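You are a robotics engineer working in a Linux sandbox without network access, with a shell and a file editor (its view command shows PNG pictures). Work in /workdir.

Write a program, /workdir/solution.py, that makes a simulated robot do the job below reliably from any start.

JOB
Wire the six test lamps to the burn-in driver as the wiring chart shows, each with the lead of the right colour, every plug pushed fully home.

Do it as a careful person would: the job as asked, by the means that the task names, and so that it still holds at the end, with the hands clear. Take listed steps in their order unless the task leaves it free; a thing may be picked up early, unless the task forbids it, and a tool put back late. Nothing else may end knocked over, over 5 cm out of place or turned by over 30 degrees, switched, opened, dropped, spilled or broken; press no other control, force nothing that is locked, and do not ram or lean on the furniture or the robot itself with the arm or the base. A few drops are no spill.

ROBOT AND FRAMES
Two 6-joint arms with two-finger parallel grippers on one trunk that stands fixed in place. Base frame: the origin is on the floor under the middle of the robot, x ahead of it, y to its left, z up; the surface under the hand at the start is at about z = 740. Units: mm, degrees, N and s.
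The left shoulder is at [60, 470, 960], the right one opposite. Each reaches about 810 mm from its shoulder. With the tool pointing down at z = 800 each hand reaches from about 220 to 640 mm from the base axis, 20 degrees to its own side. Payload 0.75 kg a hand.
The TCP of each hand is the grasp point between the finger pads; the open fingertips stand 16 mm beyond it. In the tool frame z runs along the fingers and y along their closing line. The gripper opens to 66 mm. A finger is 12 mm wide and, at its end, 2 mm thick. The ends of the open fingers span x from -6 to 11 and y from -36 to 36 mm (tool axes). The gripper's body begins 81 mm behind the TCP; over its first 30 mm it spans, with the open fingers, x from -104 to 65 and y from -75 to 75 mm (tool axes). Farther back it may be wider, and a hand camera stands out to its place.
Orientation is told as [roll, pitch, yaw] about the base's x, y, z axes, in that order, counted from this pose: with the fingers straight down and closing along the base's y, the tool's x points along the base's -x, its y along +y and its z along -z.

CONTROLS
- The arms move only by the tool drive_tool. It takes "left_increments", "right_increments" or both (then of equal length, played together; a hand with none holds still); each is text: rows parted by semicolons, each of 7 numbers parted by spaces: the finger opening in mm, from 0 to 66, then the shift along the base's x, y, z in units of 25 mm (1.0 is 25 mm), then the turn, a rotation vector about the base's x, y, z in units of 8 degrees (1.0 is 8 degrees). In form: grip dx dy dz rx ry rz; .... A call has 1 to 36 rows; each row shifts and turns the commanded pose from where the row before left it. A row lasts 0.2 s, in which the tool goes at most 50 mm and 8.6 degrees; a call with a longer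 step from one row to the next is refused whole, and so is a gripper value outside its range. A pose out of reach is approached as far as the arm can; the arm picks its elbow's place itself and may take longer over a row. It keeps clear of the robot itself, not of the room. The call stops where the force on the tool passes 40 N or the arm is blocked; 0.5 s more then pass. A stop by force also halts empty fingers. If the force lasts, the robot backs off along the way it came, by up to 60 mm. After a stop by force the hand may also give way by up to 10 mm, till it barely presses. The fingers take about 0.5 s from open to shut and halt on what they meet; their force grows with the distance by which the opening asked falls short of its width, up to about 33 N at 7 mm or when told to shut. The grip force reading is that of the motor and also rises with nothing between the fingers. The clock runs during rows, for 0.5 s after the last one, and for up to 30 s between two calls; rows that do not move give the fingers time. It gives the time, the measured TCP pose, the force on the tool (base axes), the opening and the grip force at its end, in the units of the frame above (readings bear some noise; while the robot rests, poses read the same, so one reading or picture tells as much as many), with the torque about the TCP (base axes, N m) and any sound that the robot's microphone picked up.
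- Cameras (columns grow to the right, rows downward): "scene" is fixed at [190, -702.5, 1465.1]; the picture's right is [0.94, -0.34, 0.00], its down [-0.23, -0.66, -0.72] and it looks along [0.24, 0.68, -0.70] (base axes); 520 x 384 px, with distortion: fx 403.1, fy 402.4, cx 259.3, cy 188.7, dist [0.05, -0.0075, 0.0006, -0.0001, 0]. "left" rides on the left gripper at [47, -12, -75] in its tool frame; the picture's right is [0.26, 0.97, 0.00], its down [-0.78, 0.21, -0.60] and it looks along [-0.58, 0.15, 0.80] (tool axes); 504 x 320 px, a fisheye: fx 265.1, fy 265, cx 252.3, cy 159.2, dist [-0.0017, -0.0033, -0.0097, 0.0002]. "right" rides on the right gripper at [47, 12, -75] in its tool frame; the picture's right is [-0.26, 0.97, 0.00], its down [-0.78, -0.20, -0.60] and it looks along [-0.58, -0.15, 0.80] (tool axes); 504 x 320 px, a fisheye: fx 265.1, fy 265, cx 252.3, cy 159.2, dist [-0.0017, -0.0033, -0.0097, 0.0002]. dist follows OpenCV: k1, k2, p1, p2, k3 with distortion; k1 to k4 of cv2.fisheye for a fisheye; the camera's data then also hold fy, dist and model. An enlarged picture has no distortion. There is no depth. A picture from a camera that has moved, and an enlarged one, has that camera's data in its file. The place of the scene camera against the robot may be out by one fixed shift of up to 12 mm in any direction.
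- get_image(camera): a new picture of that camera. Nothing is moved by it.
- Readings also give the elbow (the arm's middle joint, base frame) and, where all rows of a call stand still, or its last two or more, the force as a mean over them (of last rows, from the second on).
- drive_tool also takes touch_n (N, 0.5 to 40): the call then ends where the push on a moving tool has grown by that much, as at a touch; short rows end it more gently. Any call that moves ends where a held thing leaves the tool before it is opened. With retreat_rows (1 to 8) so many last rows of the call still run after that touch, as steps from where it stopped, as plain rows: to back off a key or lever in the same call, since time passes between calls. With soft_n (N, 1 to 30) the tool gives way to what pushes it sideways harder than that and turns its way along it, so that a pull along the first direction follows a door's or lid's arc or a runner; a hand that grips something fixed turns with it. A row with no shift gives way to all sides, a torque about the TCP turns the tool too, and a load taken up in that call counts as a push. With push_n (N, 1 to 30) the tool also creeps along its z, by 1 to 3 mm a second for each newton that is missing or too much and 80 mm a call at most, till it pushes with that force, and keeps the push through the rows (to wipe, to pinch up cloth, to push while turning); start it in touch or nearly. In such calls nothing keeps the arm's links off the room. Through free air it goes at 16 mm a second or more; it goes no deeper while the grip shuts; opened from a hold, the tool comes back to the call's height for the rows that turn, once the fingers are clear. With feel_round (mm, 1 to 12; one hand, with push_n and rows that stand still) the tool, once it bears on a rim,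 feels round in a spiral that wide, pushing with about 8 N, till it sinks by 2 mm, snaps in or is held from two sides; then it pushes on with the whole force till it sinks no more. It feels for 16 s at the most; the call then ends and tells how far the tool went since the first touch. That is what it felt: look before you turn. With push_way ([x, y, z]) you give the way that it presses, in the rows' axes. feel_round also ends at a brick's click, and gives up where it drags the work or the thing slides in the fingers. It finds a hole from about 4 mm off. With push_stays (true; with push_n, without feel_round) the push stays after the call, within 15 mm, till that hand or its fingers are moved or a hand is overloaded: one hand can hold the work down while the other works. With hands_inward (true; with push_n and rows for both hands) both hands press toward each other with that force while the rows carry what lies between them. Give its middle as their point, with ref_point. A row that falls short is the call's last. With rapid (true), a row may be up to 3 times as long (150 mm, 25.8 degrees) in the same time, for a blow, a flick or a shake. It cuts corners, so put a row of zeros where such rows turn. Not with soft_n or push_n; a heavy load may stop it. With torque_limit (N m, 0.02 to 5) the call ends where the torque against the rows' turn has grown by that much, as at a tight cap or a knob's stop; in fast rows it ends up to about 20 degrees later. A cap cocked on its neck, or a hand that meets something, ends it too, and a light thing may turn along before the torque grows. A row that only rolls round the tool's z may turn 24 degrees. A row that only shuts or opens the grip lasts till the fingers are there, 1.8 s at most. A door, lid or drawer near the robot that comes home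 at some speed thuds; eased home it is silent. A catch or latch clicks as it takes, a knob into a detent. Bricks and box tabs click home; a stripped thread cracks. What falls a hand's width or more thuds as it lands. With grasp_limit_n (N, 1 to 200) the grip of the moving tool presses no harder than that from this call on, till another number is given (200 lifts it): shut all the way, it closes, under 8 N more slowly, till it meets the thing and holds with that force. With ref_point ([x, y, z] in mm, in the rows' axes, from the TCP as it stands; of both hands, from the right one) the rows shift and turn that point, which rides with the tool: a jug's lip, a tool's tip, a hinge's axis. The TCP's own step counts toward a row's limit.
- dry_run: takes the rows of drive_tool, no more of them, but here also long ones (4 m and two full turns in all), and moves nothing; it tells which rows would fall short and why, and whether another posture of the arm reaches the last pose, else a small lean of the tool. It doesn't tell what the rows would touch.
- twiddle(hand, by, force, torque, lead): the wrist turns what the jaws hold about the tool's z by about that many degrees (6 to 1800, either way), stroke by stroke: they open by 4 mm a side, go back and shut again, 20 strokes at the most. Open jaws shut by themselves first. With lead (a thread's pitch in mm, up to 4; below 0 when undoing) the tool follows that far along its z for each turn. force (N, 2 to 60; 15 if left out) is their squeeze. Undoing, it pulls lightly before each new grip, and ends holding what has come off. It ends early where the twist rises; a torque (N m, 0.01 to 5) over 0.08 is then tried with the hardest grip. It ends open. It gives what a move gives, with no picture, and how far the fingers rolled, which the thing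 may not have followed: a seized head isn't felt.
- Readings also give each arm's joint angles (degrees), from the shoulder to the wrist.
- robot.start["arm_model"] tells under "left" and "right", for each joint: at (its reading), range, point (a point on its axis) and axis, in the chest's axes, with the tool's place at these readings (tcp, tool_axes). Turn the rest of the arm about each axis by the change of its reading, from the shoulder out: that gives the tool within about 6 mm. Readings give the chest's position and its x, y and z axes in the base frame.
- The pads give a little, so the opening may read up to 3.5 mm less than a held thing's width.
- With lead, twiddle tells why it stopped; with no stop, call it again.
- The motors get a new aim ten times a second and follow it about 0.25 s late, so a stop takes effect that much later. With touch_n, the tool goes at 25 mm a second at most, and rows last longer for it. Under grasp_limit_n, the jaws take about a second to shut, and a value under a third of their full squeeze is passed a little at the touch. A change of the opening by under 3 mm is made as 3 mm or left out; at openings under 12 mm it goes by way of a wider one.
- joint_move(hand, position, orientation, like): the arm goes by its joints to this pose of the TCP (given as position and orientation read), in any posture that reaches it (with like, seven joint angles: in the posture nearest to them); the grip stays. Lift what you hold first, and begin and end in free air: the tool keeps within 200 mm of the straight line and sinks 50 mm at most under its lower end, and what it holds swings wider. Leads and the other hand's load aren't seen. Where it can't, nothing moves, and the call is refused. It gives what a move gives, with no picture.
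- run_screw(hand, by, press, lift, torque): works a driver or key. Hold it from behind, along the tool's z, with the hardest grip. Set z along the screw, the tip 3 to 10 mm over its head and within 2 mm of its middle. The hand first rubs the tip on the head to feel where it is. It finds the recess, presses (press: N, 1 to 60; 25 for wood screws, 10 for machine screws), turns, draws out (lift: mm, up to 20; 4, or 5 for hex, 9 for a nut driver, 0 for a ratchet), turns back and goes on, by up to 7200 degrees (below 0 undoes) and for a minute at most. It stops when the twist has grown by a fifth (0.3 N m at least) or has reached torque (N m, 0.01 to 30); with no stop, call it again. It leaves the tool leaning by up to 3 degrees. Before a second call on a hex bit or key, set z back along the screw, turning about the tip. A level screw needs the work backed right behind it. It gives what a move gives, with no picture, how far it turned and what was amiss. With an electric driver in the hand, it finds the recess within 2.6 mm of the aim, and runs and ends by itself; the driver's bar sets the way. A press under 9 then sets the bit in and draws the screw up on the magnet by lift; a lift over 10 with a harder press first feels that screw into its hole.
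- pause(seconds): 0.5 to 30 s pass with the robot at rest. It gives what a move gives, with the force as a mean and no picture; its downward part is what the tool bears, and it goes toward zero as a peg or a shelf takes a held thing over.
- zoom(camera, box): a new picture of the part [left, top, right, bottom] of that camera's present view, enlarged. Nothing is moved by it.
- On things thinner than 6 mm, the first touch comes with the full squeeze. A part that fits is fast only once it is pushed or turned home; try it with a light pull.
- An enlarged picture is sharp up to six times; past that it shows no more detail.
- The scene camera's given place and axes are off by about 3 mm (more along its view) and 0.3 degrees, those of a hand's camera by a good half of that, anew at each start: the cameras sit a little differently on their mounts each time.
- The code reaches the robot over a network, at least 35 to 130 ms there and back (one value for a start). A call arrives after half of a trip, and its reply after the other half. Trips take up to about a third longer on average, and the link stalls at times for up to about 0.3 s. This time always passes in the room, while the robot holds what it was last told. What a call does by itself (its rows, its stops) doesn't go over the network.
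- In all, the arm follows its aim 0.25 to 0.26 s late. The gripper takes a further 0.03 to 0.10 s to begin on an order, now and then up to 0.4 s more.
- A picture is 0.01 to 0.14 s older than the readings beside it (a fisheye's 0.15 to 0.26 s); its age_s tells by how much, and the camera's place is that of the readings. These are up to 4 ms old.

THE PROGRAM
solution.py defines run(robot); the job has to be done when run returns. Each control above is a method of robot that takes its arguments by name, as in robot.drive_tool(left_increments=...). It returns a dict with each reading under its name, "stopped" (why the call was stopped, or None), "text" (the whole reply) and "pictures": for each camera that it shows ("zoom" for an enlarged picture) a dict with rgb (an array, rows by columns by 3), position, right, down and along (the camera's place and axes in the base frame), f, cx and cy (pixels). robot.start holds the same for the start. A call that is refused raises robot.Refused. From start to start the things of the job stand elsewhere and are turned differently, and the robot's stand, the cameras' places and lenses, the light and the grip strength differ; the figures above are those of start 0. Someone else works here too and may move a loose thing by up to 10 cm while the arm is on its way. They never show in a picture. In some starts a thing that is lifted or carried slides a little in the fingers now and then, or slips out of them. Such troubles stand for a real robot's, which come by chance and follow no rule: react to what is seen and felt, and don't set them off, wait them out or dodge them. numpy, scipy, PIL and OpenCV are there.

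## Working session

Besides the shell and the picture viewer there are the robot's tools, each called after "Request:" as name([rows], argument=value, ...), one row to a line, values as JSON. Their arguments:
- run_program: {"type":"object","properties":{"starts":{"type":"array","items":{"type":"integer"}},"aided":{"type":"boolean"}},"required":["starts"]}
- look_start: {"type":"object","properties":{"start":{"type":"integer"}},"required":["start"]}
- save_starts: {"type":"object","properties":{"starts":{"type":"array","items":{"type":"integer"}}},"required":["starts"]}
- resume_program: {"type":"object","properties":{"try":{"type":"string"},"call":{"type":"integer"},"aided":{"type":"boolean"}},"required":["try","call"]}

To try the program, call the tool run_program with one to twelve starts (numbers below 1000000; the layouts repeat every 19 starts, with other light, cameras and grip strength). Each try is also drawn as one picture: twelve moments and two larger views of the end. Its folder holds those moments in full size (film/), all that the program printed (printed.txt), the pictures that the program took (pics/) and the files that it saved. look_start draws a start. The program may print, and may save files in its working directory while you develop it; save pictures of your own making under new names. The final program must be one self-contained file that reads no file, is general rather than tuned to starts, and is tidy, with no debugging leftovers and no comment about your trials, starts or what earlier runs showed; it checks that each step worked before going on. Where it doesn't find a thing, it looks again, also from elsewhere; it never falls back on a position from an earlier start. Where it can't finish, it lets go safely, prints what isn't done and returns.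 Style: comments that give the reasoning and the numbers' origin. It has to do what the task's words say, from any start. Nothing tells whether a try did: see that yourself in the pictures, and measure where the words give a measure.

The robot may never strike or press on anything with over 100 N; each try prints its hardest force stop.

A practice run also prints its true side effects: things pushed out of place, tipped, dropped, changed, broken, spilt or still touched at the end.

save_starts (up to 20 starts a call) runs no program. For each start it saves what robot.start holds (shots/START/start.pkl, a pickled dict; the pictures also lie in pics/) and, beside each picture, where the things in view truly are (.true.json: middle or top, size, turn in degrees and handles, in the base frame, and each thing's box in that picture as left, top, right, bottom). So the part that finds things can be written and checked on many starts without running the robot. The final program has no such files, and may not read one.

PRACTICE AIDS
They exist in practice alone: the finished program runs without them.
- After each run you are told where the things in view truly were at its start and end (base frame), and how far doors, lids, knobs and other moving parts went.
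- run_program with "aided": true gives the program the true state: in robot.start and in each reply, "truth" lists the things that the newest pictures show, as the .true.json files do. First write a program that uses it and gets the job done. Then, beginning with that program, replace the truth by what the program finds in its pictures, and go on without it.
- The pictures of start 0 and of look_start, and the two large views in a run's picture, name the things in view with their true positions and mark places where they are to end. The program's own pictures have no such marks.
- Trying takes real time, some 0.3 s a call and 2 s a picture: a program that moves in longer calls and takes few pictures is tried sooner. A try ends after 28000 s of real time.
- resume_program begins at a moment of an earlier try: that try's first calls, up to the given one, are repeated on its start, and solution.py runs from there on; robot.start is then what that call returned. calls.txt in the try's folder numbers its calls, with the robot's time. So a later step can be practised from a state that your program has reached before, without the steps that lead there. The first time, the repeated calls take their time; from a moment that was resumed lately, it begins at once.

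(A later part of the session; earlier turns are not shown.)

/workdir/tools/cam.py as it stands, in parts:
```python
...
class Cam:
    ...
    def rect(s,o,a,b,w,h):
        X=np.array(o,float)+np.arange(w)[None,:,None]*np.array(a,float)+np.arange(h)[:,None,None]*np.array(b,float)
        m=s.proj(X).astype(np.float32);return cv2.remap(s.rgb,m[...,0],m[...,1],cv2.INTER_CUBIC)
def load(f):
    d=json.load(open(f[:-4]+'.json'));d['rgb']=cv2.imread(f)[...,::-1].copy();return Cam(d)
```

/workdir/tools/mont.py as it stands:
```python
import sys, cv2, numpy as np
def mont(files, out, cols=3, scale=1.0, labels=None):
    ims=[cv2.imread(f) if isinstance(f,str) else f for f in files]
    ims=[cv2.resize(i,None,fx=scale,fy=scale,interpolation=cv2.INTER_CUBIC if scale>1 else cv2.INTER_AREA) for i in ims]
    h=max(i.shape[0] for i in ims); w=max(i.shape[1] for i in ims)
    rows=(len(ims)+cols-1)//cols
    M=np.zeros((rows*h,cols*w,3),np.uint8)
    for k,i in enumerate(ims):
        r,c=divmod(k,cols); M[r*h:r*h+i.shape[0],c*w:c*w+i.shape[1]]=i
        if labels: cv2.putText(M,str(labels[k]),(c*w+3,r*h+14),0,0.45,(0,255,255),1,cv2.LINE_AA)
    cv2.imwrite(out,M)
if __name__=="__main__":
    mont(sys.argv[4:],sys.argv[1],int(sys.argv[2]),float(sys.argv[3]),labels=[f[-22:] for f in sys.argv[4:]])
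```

```bash
cd /workdir; ls; ls tools runs; cat tools/dev.py; cat tools/cam.py; cat tools/kin.py; cat solution.py
```

```text
pics
runs
shots
solution.py
start0
tmp
tools
runs:
002_start0
003_start0
004_start0
005_start0
006_start0
007_start0
008_start0
009_start0
010_start0
011_start0
012_start0
013_start0
014_start0
015_start0
016_start0
017_start0
018_start0
018_start1
018_start13
018_start16
018_start4
018_start8

tools:
__pycache__
an1.py
an2.py
an3.py
an4.py
an5.py
cam.py
dev.py
kin.py
mont.py
plot.py
import numpy as np, pickle, os, sys, time
sys.path.insert(0,'/workdir/tools')
from kin import *
np.set_printoptions(precision=2,suppress=True,linewidth=200)
class Dev:
    def __init__(s,robot,cmd=None):
        s.r=robot; s.log=[]; s.last=robot.start
        s.cmd={h:[np.array(robot.start[h+'_position']),rot(robot.start[h+'_orientation'])] for h in ('left','right')}
        if cmd: 
            for h,(p,o) in cmd.items(): s.cmd[h]=[np.array(p,float),rot(o)]
        s.g={h:66 for h in s.cmd}; s.t0=time.time()
    def go(s,h,p=None,o=None,g=None,step=30,d=None,wait=0,q=False,**k):
        p=s.cmd[h][0].copy() if p is None else np.array(p,float)
        if d is not None: p=p+d
        R=s.cmd[h][1] if o is None else (rot(o) if np.ndim(o)==1 else o)
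        if g is not None: s.g[h]=g
        d=p-s.cmd[h][0]; w=Rot.from_matrix(R@s.cmd[h][1].T).as_rotvec(degrees=True)
        n=int(max(1,np.ceil(np.linalg.norm(d)/step),np.ceil(np.linalg.norm(w)/6)))
        row=' '.join('%.4f'%v for v in [s.g[h],*(d/n/25),*(w/n/8)])
        r=s.r.drive_tool(**{h+'_increments':';'.join([row]*n+['%g 0 0 0 0 0 0'%s.g[h]]*wait)},**k)
        s.cmd[h]=[p,R]; s.last=r
        if not q: print('GO',h[0],p,rpy(R),'->',r[h+'_position'],r[h+'_orientation'],'F',r[h+'_contact_force'],'g',r[h+'_gripper_width'],r[h+'_grip_force'],r['stopped'],r['time_s'])
        extra=[l for l in r['text'].split('\n') if not l.startswith(('left_','right_','chest','time_s')) and 'joints allow' not in l and 'stop' not in l]
        if extra: print('   ',extra)
        s.log.append(('go',h,p,R,r)); return r
    def img(s,c):
        r=s.r.get_image(camera=c); s.log.append(('img',c,r)); return r['pictures'][c]
    def zoom(s,c,b):
        r=s.r.zoom(camera=c,box=b); s.log.append(('zoom',c,r)); return r['pictures']['zoom']
    def end(s):
        pickle.dump(s.log,open('log.pkl','wb')); print('real',time.time()-s.t0)

from cam import Cam
W=np.array([.17,1.25,.6,.13,.25,.22])
class PDev(Dev):
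    def __init__(s,robot,cmd=None,st=None):
        super().__init__(robot,cmd)
        st=st or robot.start
        s.K={h:Kin(st,h) for h in s.cmd}; s.bias={h:np.array([0,-.2,-1.4,0,.9,0.]) for h in s.cmd}; s.side={h:np.zeros(6) for h in s.cmd}
    def pose(s,h): return np.array(s.last[h+'_position']),rot(s.last[h+'_orientation'])
    def q(s,h): return s.K[h].ik(*s.pose(h),np.array(s.last[h+'_joint angles'])[J6])
    def mv(s,h,p=None,o=None,g=None,step=25,it=1,d=None,wait=0,q=False,**k):
        K=s.K[h]; p0,Ra=s.pose(h)
        p=p0 if p is None else np.array(p,float); R=Ra if o is None else (rot(o) if np.ndim(o)==1 else o)
        if d is not None:p=p+d
        if g is not None:s.g[h]=g
        for i in range(it):
            p0,Ra=s.pose(h);qq=s.q(h);qs=qq.copy()
            w=Rot.from_matrix(R@Ra.T).as_rotvec()
            if i and np.linalg.norm(p-p0)<.7:break
            n=int(max(1,np.ceil(np.linalg.norm(p-p0)/step),np.ceil(np.degrees(np.linalg.norm(w))/5)));rows=[]
            for t in np.arange(1,n+1)/n:
                qn=K.ik(p0+t*(p-p0),Rot.from_rotvec(w*t).as_matrix()@Ra,qq)
                s.side[h]=np.where(abs(qn-qq)>.03,np.sign(qn-qq),s.side[h]);qq=qn
                pc,Rc=K.fk(qq+s.bias[h]+W*s.side[h])
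                rows.append(' '.join('%.4f'%v for v in [s.g[h],*((pc-s.cmd[h][0])/25),*(Rot.from_matrix(Rc@s.cmd[h][1].T).as_rotvec(degrees=True)/8)]));s.cmd[h]=[pc,Rc]
            r=s.r.drive_tool(**{h+'_increments':';'.join(rows+['%g 0 0 0 0 0 0'%s.g[h]]*wait)},**k);s.last=r
            e=qq-s.q(h)
            if not k and it>1: s.bias[h]+=np.clip(e,-1,1)*.7
            s.log.append(('go',h,*s.cmd[h],r))
            if not q: print('MV',h[0],p,'err',s.pose(h)[0]-p,r[h+'_orientation'],'F',r[h+'_contact_force'],'g',r[h+'_gripper_width'],r[h+'_grip_force'],r['stopped'] or '')
            extra=[l for l in r['text'].split('\n') if not l.startswith(('left_','right_','chest','time_s')) and 'joints allow' not in l and 'stop' not in l]
            if extra: print('   ',extra)
        return r
def tri(obs):
    A=0;b=0
    for c,p in obs:
        r=c.ray(p)[0];M=np.eye(3)-np.outer(r,r);A=A+M;b=b+M@c.p
    return np.linalg.solve(A,b)
def see(D,h,name,near):
    c=Cam(D.img(h));T=D.log[-1][2]['truth']
    T=T['things'] if isinstance(T,dict) else T
    t=min([t for t in T if t['name']==name],key=lambda t:np.linalg.norm(np.array(t['centre'][:2])-near[:2]))
    b=t['box'];b=b[h] if isinstance(b,dict) else b
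    return c,[(b[0]+b[2])/2,(b[1]+b[3])/2]
import cv2
def see(D,h,name,near):
    c=Cam(D.img(h));f=c.rgb.astype(float)+8
    m={'blue':f[...,2]/f[...,1]>1.25,'red':f[...,0]/f[...,1]>1.8}[name].astype(np.uint8)
    k=int(265*9/np.linalg.norm(c.p-near))|1
    m=cv2.morphologyEx(m,cv2.MORPH_OPEN,cv2.getStructuringElement(cv2.MORPH_ELLIPSE,(k,k)))
    n,l,st,ce=cv2.connectedComponentsWithStats(m);ce=ce[1:]
    return c,ce[np.argmin(np.linalg.norm(ce-c.proj(near),axis=1))]
def zoomat(D,c,X,half):
    cam=Cam(D.img(c));u,v=cam.proj(X);return Cam(D.zoom(c,[int(u-half),int(v-half),int(u+half),int(v+half)]))
def hole(D,h,near):
    c=Cam(D.img(h));g=cv2.cvtColor(c.rgb,cv2.COLOR_RGB2GRAY).astype(np.float32)
    r=265*2.9/np.linalg.norm(c.p-near);n=int(r*2.2);y,x=np.mgrid[-n:n+1,-n:n+1]
    m=cv2.matchTemplate(g,(np.hypot(x,y)>r).astype(np.float32),cv2.TM_CCOEFF_NORMED)
    u,v=c.proj(near);y,x=np.mgrid[:m.shape[0],:m.shape[1]];m[np.hypot(x+n-u,y+n-v)>r*4]=-1
    j=np.unravel_index(m.argmax(),m.shape);print('hole',m.max(),j[1]+n,j[0]+n,u,v);return c,[j[1]+n,j[0]+n]
def tr(D,name):
    T=[l for l in D.log if l[0]!='go'][-1][2].get('truth',[]);print('  truth',[(t['centre'],t['yaw']+90,t['tilt']) for t in T if t['name']==name])
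def ori(pitch,roll,yaw): return Rot.from_euler('yxz',[-pitch,roll,yaw],degrees=True).as_matrix()@R0
def save(D,tag): pickle.dump((D.cmd,D.bias,D.side,D.g),open(f'state_{tag}.pkl','wb')); print('saved',tag,'at call',len(D.log))
def restore(robot,f,s=0):
    st=pickle.load(open(f'/workdir/shots/{s}/start.pkl','rb'));robot.start=robot.pause(seconds=.5)
    D=PDev(robot,None,st);D.cmd,D.bias,D.side,D.g=pickle.load(open(f,'rb'));return D
KS=np.array([2.8,2.4,7,1.0,1.4,.5]);WD=np.array([.15,1.06,.35,.08,.25,.08])
def press(D,h,Fs,look,yaw=0,relief=1.0,r0=np.array([0,0,-10.]),follow=True):
    K=D.K[h];p0,Ra=D.pose(h);q0=D.q(h);bias=K.ik(*D.cmd[h],q0)-q0-WD*D.side[h];d=np.array([np.cos(np.radians(yaw)),np.sin(np.radians(yaw)),0]);side=D.side[h].copy()
    for F in Fs:
        qm=D.q(h);p,R,J=K.fk(qm,True);Wt=np.diag([1,1,1,30,30,30.]);fr=[0,1,3,4,5]
        e=np.r_[(p0-p)*[0,1,1],Rot.from_matrix(Ra@R.T).as_rotvec()]
        dq=np.zeros(6);dq[fr]=np.degrees(np.linalg.lstsq(Wt@J[:,fr],Wt@e,rcond=None)[0])
        v=np.zeros(6);v[fr]=np.degrees(np.linalg.lstsq(Wt@J[:,fr],np.r_[d,0,0,0],rcond=None)[0])
        tau=J.T@np.r_[F*d/1000,np.cross(r0,F*d)/1000];tau[2]-=np.sign(tau[2])*min(relief,abs(tau[2]))
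        r=D.go(h,*K.fk(qm+dq+bias+WD*np.sign(v)+tau/KS),wait=3,step=6);look()
        if r['stopped']:D.cmd[h]=list(D.pose(h));break
        if 'snap' in r['text']:print('SNAP at',F,r.get('heard'));break
import numpy as np, cv2, json
class Cam:
    def __init__(s,d):
        s.d=d; s.rgb=d.get('rgb'); s.p=np.array(d['position'],float); s.R=np.array([d['right'],d['down'],d['along']],float).T
        u,_,v=np.linalg.svd(s.R); s.R=u@v
        s.K=np.array([[d['f'],0,d['cx']],[0,d.get('fy',d['f']),d['cy']],[0,0,1.]]); s.dist=np.array(d.get('dist',[0,0,0,0,0]),float); s.fish=d.get('model')=='fisheye'
    def projc(s,X):
        X=np.asarray(X,float);x,y,z=X[...,0],X[...,1],X[...,2];k=s.dist
        if s.fish:
            r=np.hypot(x,y)+1e-12;t=np.arctan2(r,z);t2=t*t;m=t*(1+t2*(k[0]+t2*(k[1]+t2*(k[2]+t2*k[3]))))/r;a,b=x*m,y*m
        else:
            x=x/z;y=y/z;r2=x*x+y*y;m=1+r2*(k[0]+r2*(k[1]+r2*k[4]));a=x*m+2*k[2]*x*y+k[3]*(r2+2*x*x);b=y*m+k[2]*(r2+2*y*y)+2*k[3]*x*y
        return np.stack([s.K[0,0]*a+s.K[0,2],s.K[1,1]*b+s.K[1,2]],-1)
    def proj(s,X): return s.projc((np.asarray(X,float)-s.p)@s.R)
    def rayc(s,uv):
        uv=np.asarray(uv,float).reshape(-1,1,2)
        n=(cv2.fisheye.undistortPoints(uv,s.K,s.dist) if s.fish else cv2.undistortPoints(uv,s.K,s.dist))[:,0]
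        r=np.c_[n,np.ones(len(n))];return r/np.linalg.norm(r,axis=1)[:,None]
    def ray(s,uv): return s.rayc(uv)@s.R.T
    def hit(s,uv,n,d):
        r=s.ray(uv);n=np.array(n,float);return s.p+r*((d-s.p@n)/(r@n))[:,None]
    def rect(s,o,a,b,w,h):
        X=np.array(o,float)+np.arange(w)[None,:,None]*np.array(a,float)+np.arange(h)[:,None,None]*np.array(b,float)
        m=s.proj(X).astype(np.float32);return cv2.remap(s.rgb,m[...,0],m[...,1],cv2.INTER_CUBIC)
def load(f):
    d=json.load(open(f[:-4]+'.json'));d['rgb']=cv2.imread(f)[...,::-1].copy();return Cam(d)
import numpy as np
from scipy.spatial.transform import Rotation as Rot
R0=np.diag([-1.,1,-1])
def rot(rpy): return Rot.from_euler('xyz',rpy,degrees=True).as_matrix()@R0
def rpy(R): return Rot.from_matrix(R@R0).as_euler('xyz',degrees=True)
J6=[0,1,3,4,5,6]
class Kin:
    def __init__(s,start,h):
        m=start['arm_model'][h]; c=np.array(start['chest position'])
        s.q0=np.array(m['at'])[J6]; s.P=np.array(m['point'])[J6]+c; s.A=np.array(m['axis'])[J6]; s.A/=np.linalg.norm(s.A,axis=1)[:,None]
        s.t=np.array(m['tcp'])+c; s.R=Rot.from_matrix(np.array(m['tool_axes']).T).as_matrix()
    def fk(s,q,jac=False):
        R=np.eye(3);t=np.zeros(3);ax=[];pt=[]
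        for a,p,d in zip(s.A,s.P,np.radians(q-s.q0)):
            ax.append(R@a);pt.append(R@p+t)
            Rj=Rot.from_rotvec(a*d).as_matrix()
            t=t+R@(p-Rj@p);R=R@Rj
        p=R@s.t+t;Rt=R@s.R
        if not jac: return p,Rt
        J=np.array([np.r_[np.cross(a,p-o),a] for a,o in zip(ax,pt)]).T
        return p,Rt,J
    def ik(s,p,R,q):
        q=np.array(q,float)
        for i in range(50):
            pp,RR,J=s.fk(q,True)
            e=np.r_[p-pp,Rot.from_matrix(R@RR.T).as_rotvec()]
            W=np.diag([1,1,1,200,200,200.]);J=W@J;e=W@e
            d=np.linalg.solve(J.T@J+1e-2*np.eye(6),J.T@e)
            d*=min(1,0.3/max(abs(d).max(),1e-9))
            q+=np.degrees(d)
            if abs(d).max()<1e-7:break
        return q
import sys; sys.path.insert(0,'/workdir/tools')
from dev import *
def run(robot):
    D=Dev(robot);rng=np.random.default_rng(int(robot.start['left_position'][0]*10))
    D.log.append(('start',0,robot.start))
    D.go('left',[330,380,950],[0,0,0],q=1)
    for h,sg,ys in (('right',-1,np.linspace(20,-380,22)),('left',1,np.linspace(-20,300,20))):
        D.go(h,[380,ys[0]+sg*60,960],[0,-35,0],q=1,wait=2);D.img(h);D.zoom(h,[170,120,335,285])
        for i,y in enumerate(ys):
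            p=[rng.uniform(390,450),y,rng.uniform(805,860)]
            pitch=rng.uniform(15,40) if abs(y)<150 else rng.uniform(0,20)
            D.go(h,p,ori(pitch,rng.uniform(-15,25)*-sg,rng.uniform(-20,20)),q=1,wait=2,step=40);D.img(h)
            if i%4==1: D.zoom(h,[170,120,335,285])
        for y in ys[::-5]:
            D.go(h,[400,y,880],[0,0,0],q=1,wait=2,step=40);D.img(h)
        D.go(h,[330,sg*380,950],[0,0,0],q=1)
    D.img('scene')
    D.end()
```

View /workdir/start0/pics/000_scene.png

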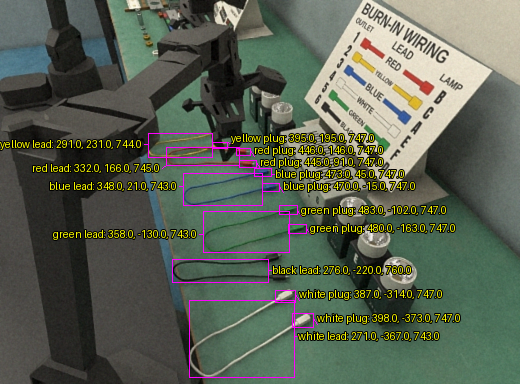

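```bash
cd /workdir; ls runs/018_start1/pics | head -100 | tr '\n' ' '; python3 - <<'E'
import json
d=json.load(open('shots/1/pics/000_scene.true.json'))
T=d['things'] if isinstance(d,dict) and 'things' in d else d
for t in T: print(t)
E
```

```text
000_left.json 000_left.png 000_right.json 000_right.png 000_scene.json 000_scene.png 003_right.json 003_right.png 004_zoom.json 004_zoom.png 007_right.json 007_right.png 009_right.json 009_right.png 010_zoom.json 010_zoom.png 012_right.json 012_right.png 015_right.json 015_right.png 017_right.json 017_right.png 019_right.json 019_right.png 020_zoom.json 020_zoom.png 023_right.json 023_right.png 025_right.json 025_right.png 027_right.json 027_right.png 030_right.json 030_right.png 031_zoom.json 031_zoom.png 033_right.json 033_right.png 035_right.json 035_right.png 038_right.json 038_right.png 040_right.json 040_right.png 041_zoom.json 041_zoom.png 043_right.json 043_right.png 046_right.json 046_right.png 048_right.json 048_right.png 050_right.json 050_right.png 051_zoom.json 051_zoom.png 054_right.json 054_right.png 056_right.json 056_right.png 058_right.json 058_right.png 061_right.json 061_right.png 062_zoom.json 062_zoom.png 064_right.json 064_right.png 066_right.json 066_right.png 069_right.json 069_right.png 071_right.json 071_right.png 073_right.json 073_right.png 077_left.json 077_left.png 078_zoom.json 078_zoom.png 081_left.json 081_left.png 083_left.json 083_left.png 084_zoom.json 084_zoom.png 086_left.json 086_left.png 089_left.json 089_left.png 091_left.json 091_left.png 093_left.json 093_left.png 094_zoom.json 094_zoom.png 097_left.json 097_left.png 099_left.json 099_left.png {'name': 'red lead', 'centre': [294.0, 73.0, 743.0], 'corners': [[401.0, 77.0, 747.0], [383.0, 134.0, 747.0], [209.0, 69.0, 742.0], [224.0,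 28.0, 742.0]], 'top_z': 747.0, 'box': [232, 229, 292, 250]}
{'name': 'red plug', 'centre': [402.0, 140.0, 747.0], 'size': [14.0, 14.0, 46.0], 'yaw': -72.0, 'tilt': 90, 'foot_top_z': [740.0, 754.0], 'box': [218, 241, 232, 247]}
{'name': 'red plug', 'centre': [421.0, 84.0, 747.0], 'size': [14.0, 14.0, 46.0], 'yaw': -72.0, 'tilt': 90, 'foot_top_z': [740.0, 754.0], 'box': [222, 226, 235, 232]}
{'name': 'yellow lead', 'centre': [302.0, 297.0, 743.0], 'corners': [[403.0, 261.0, 747.0], [254.0, 360.0, 742.0], [224.0, 327.0, 742.0], [368.0, 213.0, 747.0]], 'top_z': 747.0, 'box': [205, 267, 248, 325]}
{'name': 'yellow plug', 'centre': [420.0, 249.0, 747.0], 'size': [14.0, 14.0, 46.0], 'yaw': -126.0, 'tilt': 90, 'foot_top_z': [740.0, 754.0], 'box': [199, 263, 206, 276]}
{'name': 'yellow plug', 'centre': [385.0, 200.0, 747.0], 'size': [14.0, 14.0, 46.0], 'yaw': -126.0, 'tilt': 90, 'foot_top_z': [740.0, 754.0], 'box': [217, 256, 224, 267]}
{'name': 'blue lead', 'centre': [368.0, 59.0, 747.0], 'corners': [[474.0, 51.0, 747.0], [313.0, 114.0, 747.0], [290.0, 55.0, 746.0], [452.0, -5.0, 747.0]], 'top_z': 757.0, 'box': [219, 207, 249, 246]}
{'name': 'blue plug', 'centre': [493.0, 43.0, 747.0], 'size': [14.0, 14.0, 46.0], 'yaw': -112.0, 'tilt': 90, 'foot_top_z': [740.0, 754.0], 'box': [211, 207, 220, 215]}
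{'name': 'blue plug', 'centre': [471.0, -13.0, 747.0], 'size': [14.0, 14.0, 46.0], 'yaw': -112.0, 'tilt': 90, 'foot_top_z': [740.0, 754.0]}
{'name': 'white lead', 'centre': [362.0, -363.0, 743.0], 'corners': [[467.0, -381.0, 747.0], [460.0, -321.0, 747.0], [277.0, -351.0, 742.0], [287.0, -397.0, 742.0]], 'top_z': 747.0, 'box': [273, 131, 324, 155]}
{'name': 'white plug', 'centre': [480.0, -318.0, 747.0], 'size': [14.0, 14.0, 46.0], 'yaw': -83.0, 'tilt': 90, 'foot_top_z': [740.0, 754.0], 'box': [262, 137, 273, 143]}
{'name': 'white plug', 'centre': [488.0, -378.0, 747.0], 'size': [14.0, 14.0, 46.0], 'yaw': -83.0, 'tilt': 90, 'foot_top_z': [740.0, 754.0]}
{'name': 'green lead', 'centre': [332.0, -132.0, 743.0], 'corners': [[435.0, -163.0, 747.0], [435.0, -103.0, 747.0], [250.0, -109.0, 742.0], [258.0, -160.0, 742.0]], 'top_z': 747.0, 'box': [263, 179, 305, 207]}
{'name': 'green plug', 'centre': [456.0, -103.0, 747.0], 'size': [14.0, 14.0, 46.0], 'yaw': -90.0, 'tilt': 90, 'foot_top_z': [740.0, 754.0]}
{'name': 'green plug', 'centre': [455.0, -163.0, 747.0], 'size': [14.0, 14.0, 46.0], 'yaw': -90.0, 'tilt': 90, 'foot_top_z': [740.0, 754.0]}
{'name': 'black lead', 'centre': [327.0, -273.0, 743.0], 'corners': [[434.0, -267.0, 747.0], [413.0, -211.0, 747.0], [242.0, -280.0, 742.0], [266.0, -325.0, 742.0]], 'top_z': 747.0, 'box': [271, 153, 324, 173]}
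```

```bash
cd /workdir; P=runs/018_start1/pics; python3 tools/mont.py tmp/a.png 3 1 $P/003_right.png $P/007_right.png $P/019_right.png $P/040_right.png $P/058_right.png $P/069_right.png $P/077_left.png $P/091_left.png $P/000_left.png
```

```text
(no output)
```

View /workdir/tmp/a.png

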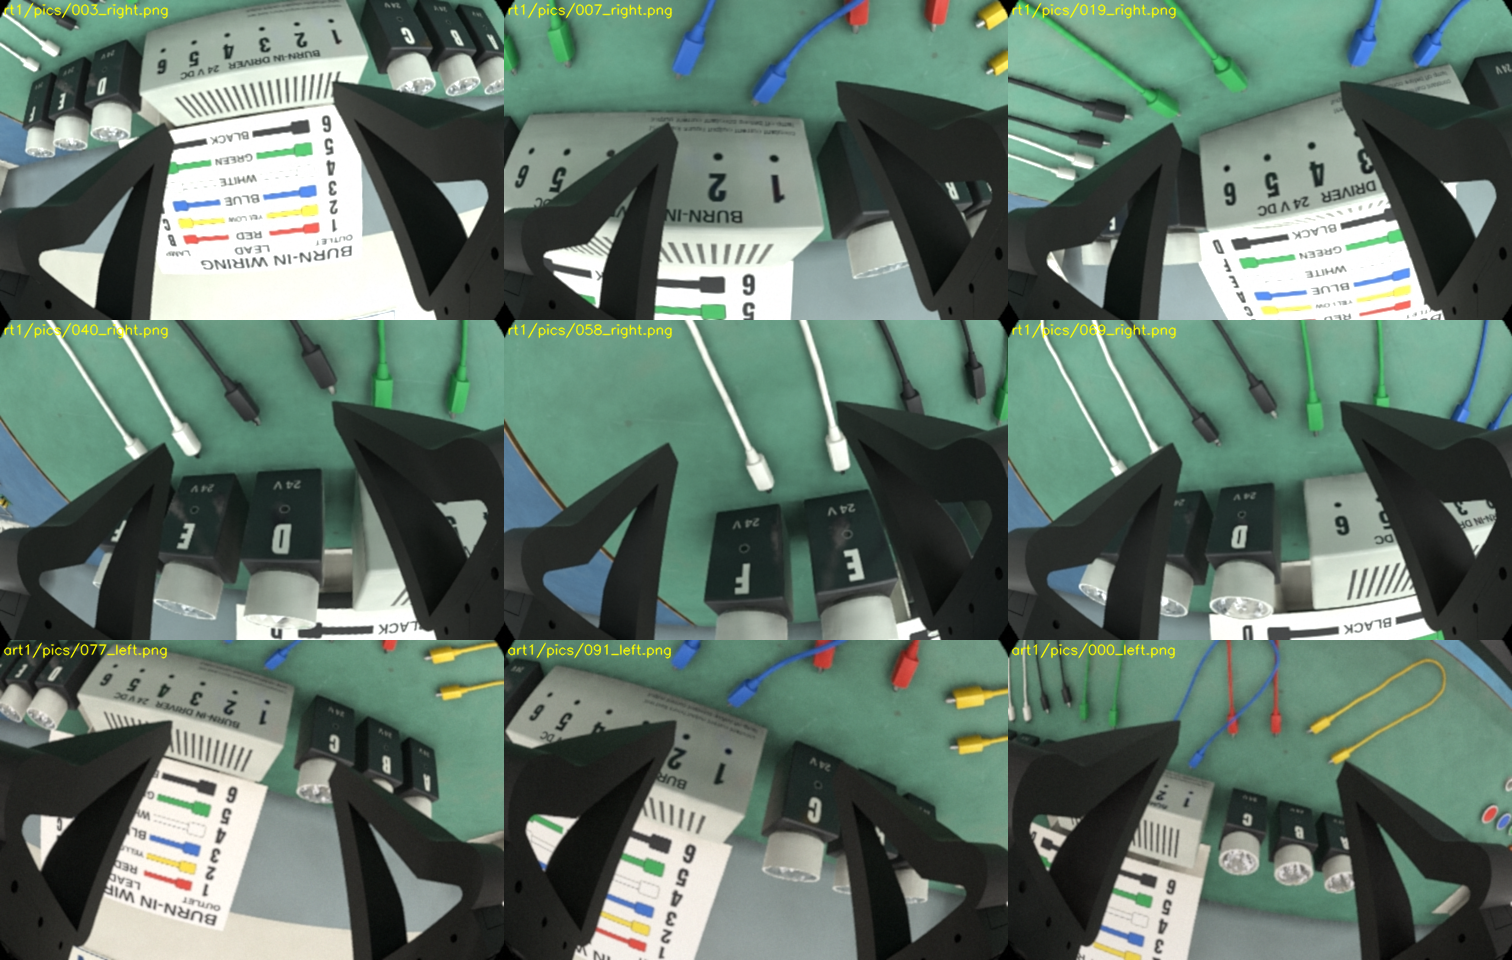

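```bash
cd /workdir; cat > tools/sv.py <<'E'
import pickle,sys,numpy as np,cv2
sys.path.insert(0,'/workdir/tools')
from cam import *; from kin import *
np.set_printoptions(precision=2,suppress=True,linewidth=200)
def views(run):
    L=pickle.load(open(f'/workdir/runs/{run}/log.pkl','rb'));V=[];last=None
    for l in L:
        if l[0]=='start': st=l[2];last=st
        elif l[0]=='go': last=l[4]
        elif l[1]!='scene':
            c=Cam(l[2]['pictures']['zoom' if l[0]=='zoom' else l[1]]);c.h=l[1];c.zoom=l[0]=='zoom';c.r=last;V.append(c)
    return st,V
E
python3 - <<'E'
import sys; sys.path.insert(0,'tools')
from sv import *
st,V=views('018_start1')
print([(i,c.h[0],c.zoom) for i,c in enumerate(V) if c.zoom])
o=[]
for i in (2,3,5,6):
    o.append(V[i].rect([532,70,850],[0,-.25,0],[0,0,-.25],880,460))
cv2.imwrite('tmp/a.png',np.vstack([np.hstack(o[:2]),np.hstack(o[2:])])[...,::-1])
E
```

```text
[(1, 'r', True), (4, 'r', True), (9, 'r', True), (14, 'r', True), (19, 'r', True), (24, 'r', True), (29, 'r', True), (36, 'l', True), (39, 'l', True), (44, 'l', True), (49, 'l', True), (54, 'l', True), (59, 'l', True)]
```

View /workdir/tmp/a.png

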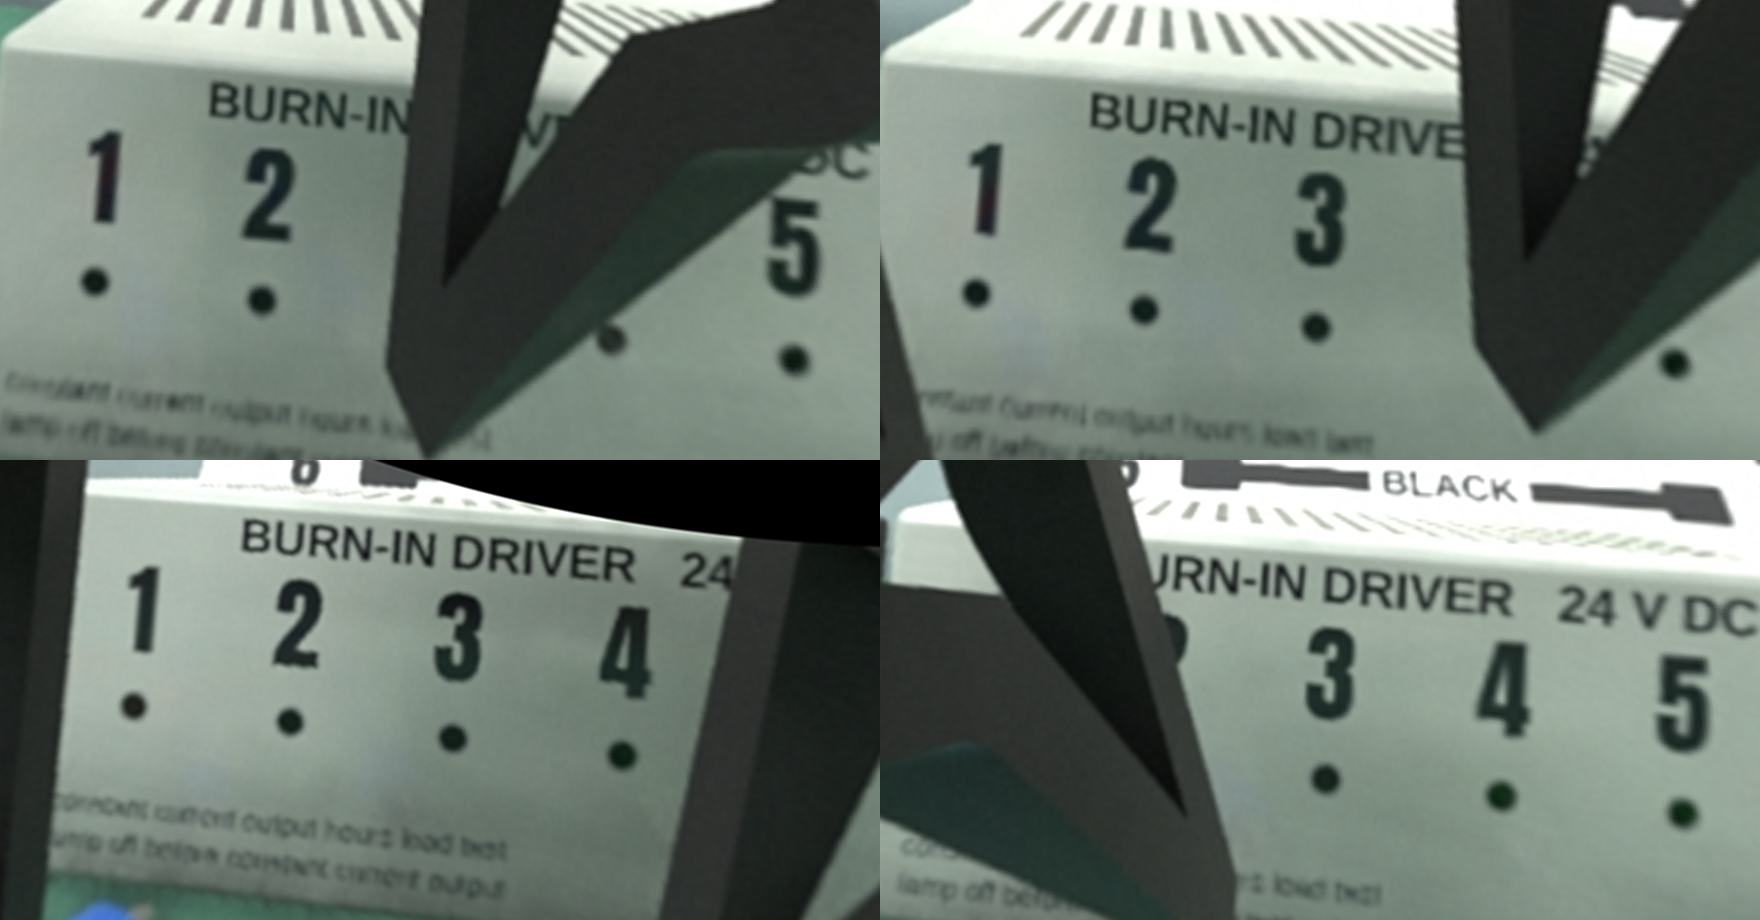

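```bash
cd /workdir; python3 - <<'E'
import sys; sys.path.insert(0,'tools')
from sv import *
o=[]
for s in (0,1,4,8,13,16):
    st,V=views(f'018_start{s}')
    o.append(V[0].rect([532,350,880],[0,-.55,0],[0,0,-.8],1450,190))
cv2.imwrite('tmp/a.png',np.vstack(o)[...,::-1])
E
```

```text
(no output)
```

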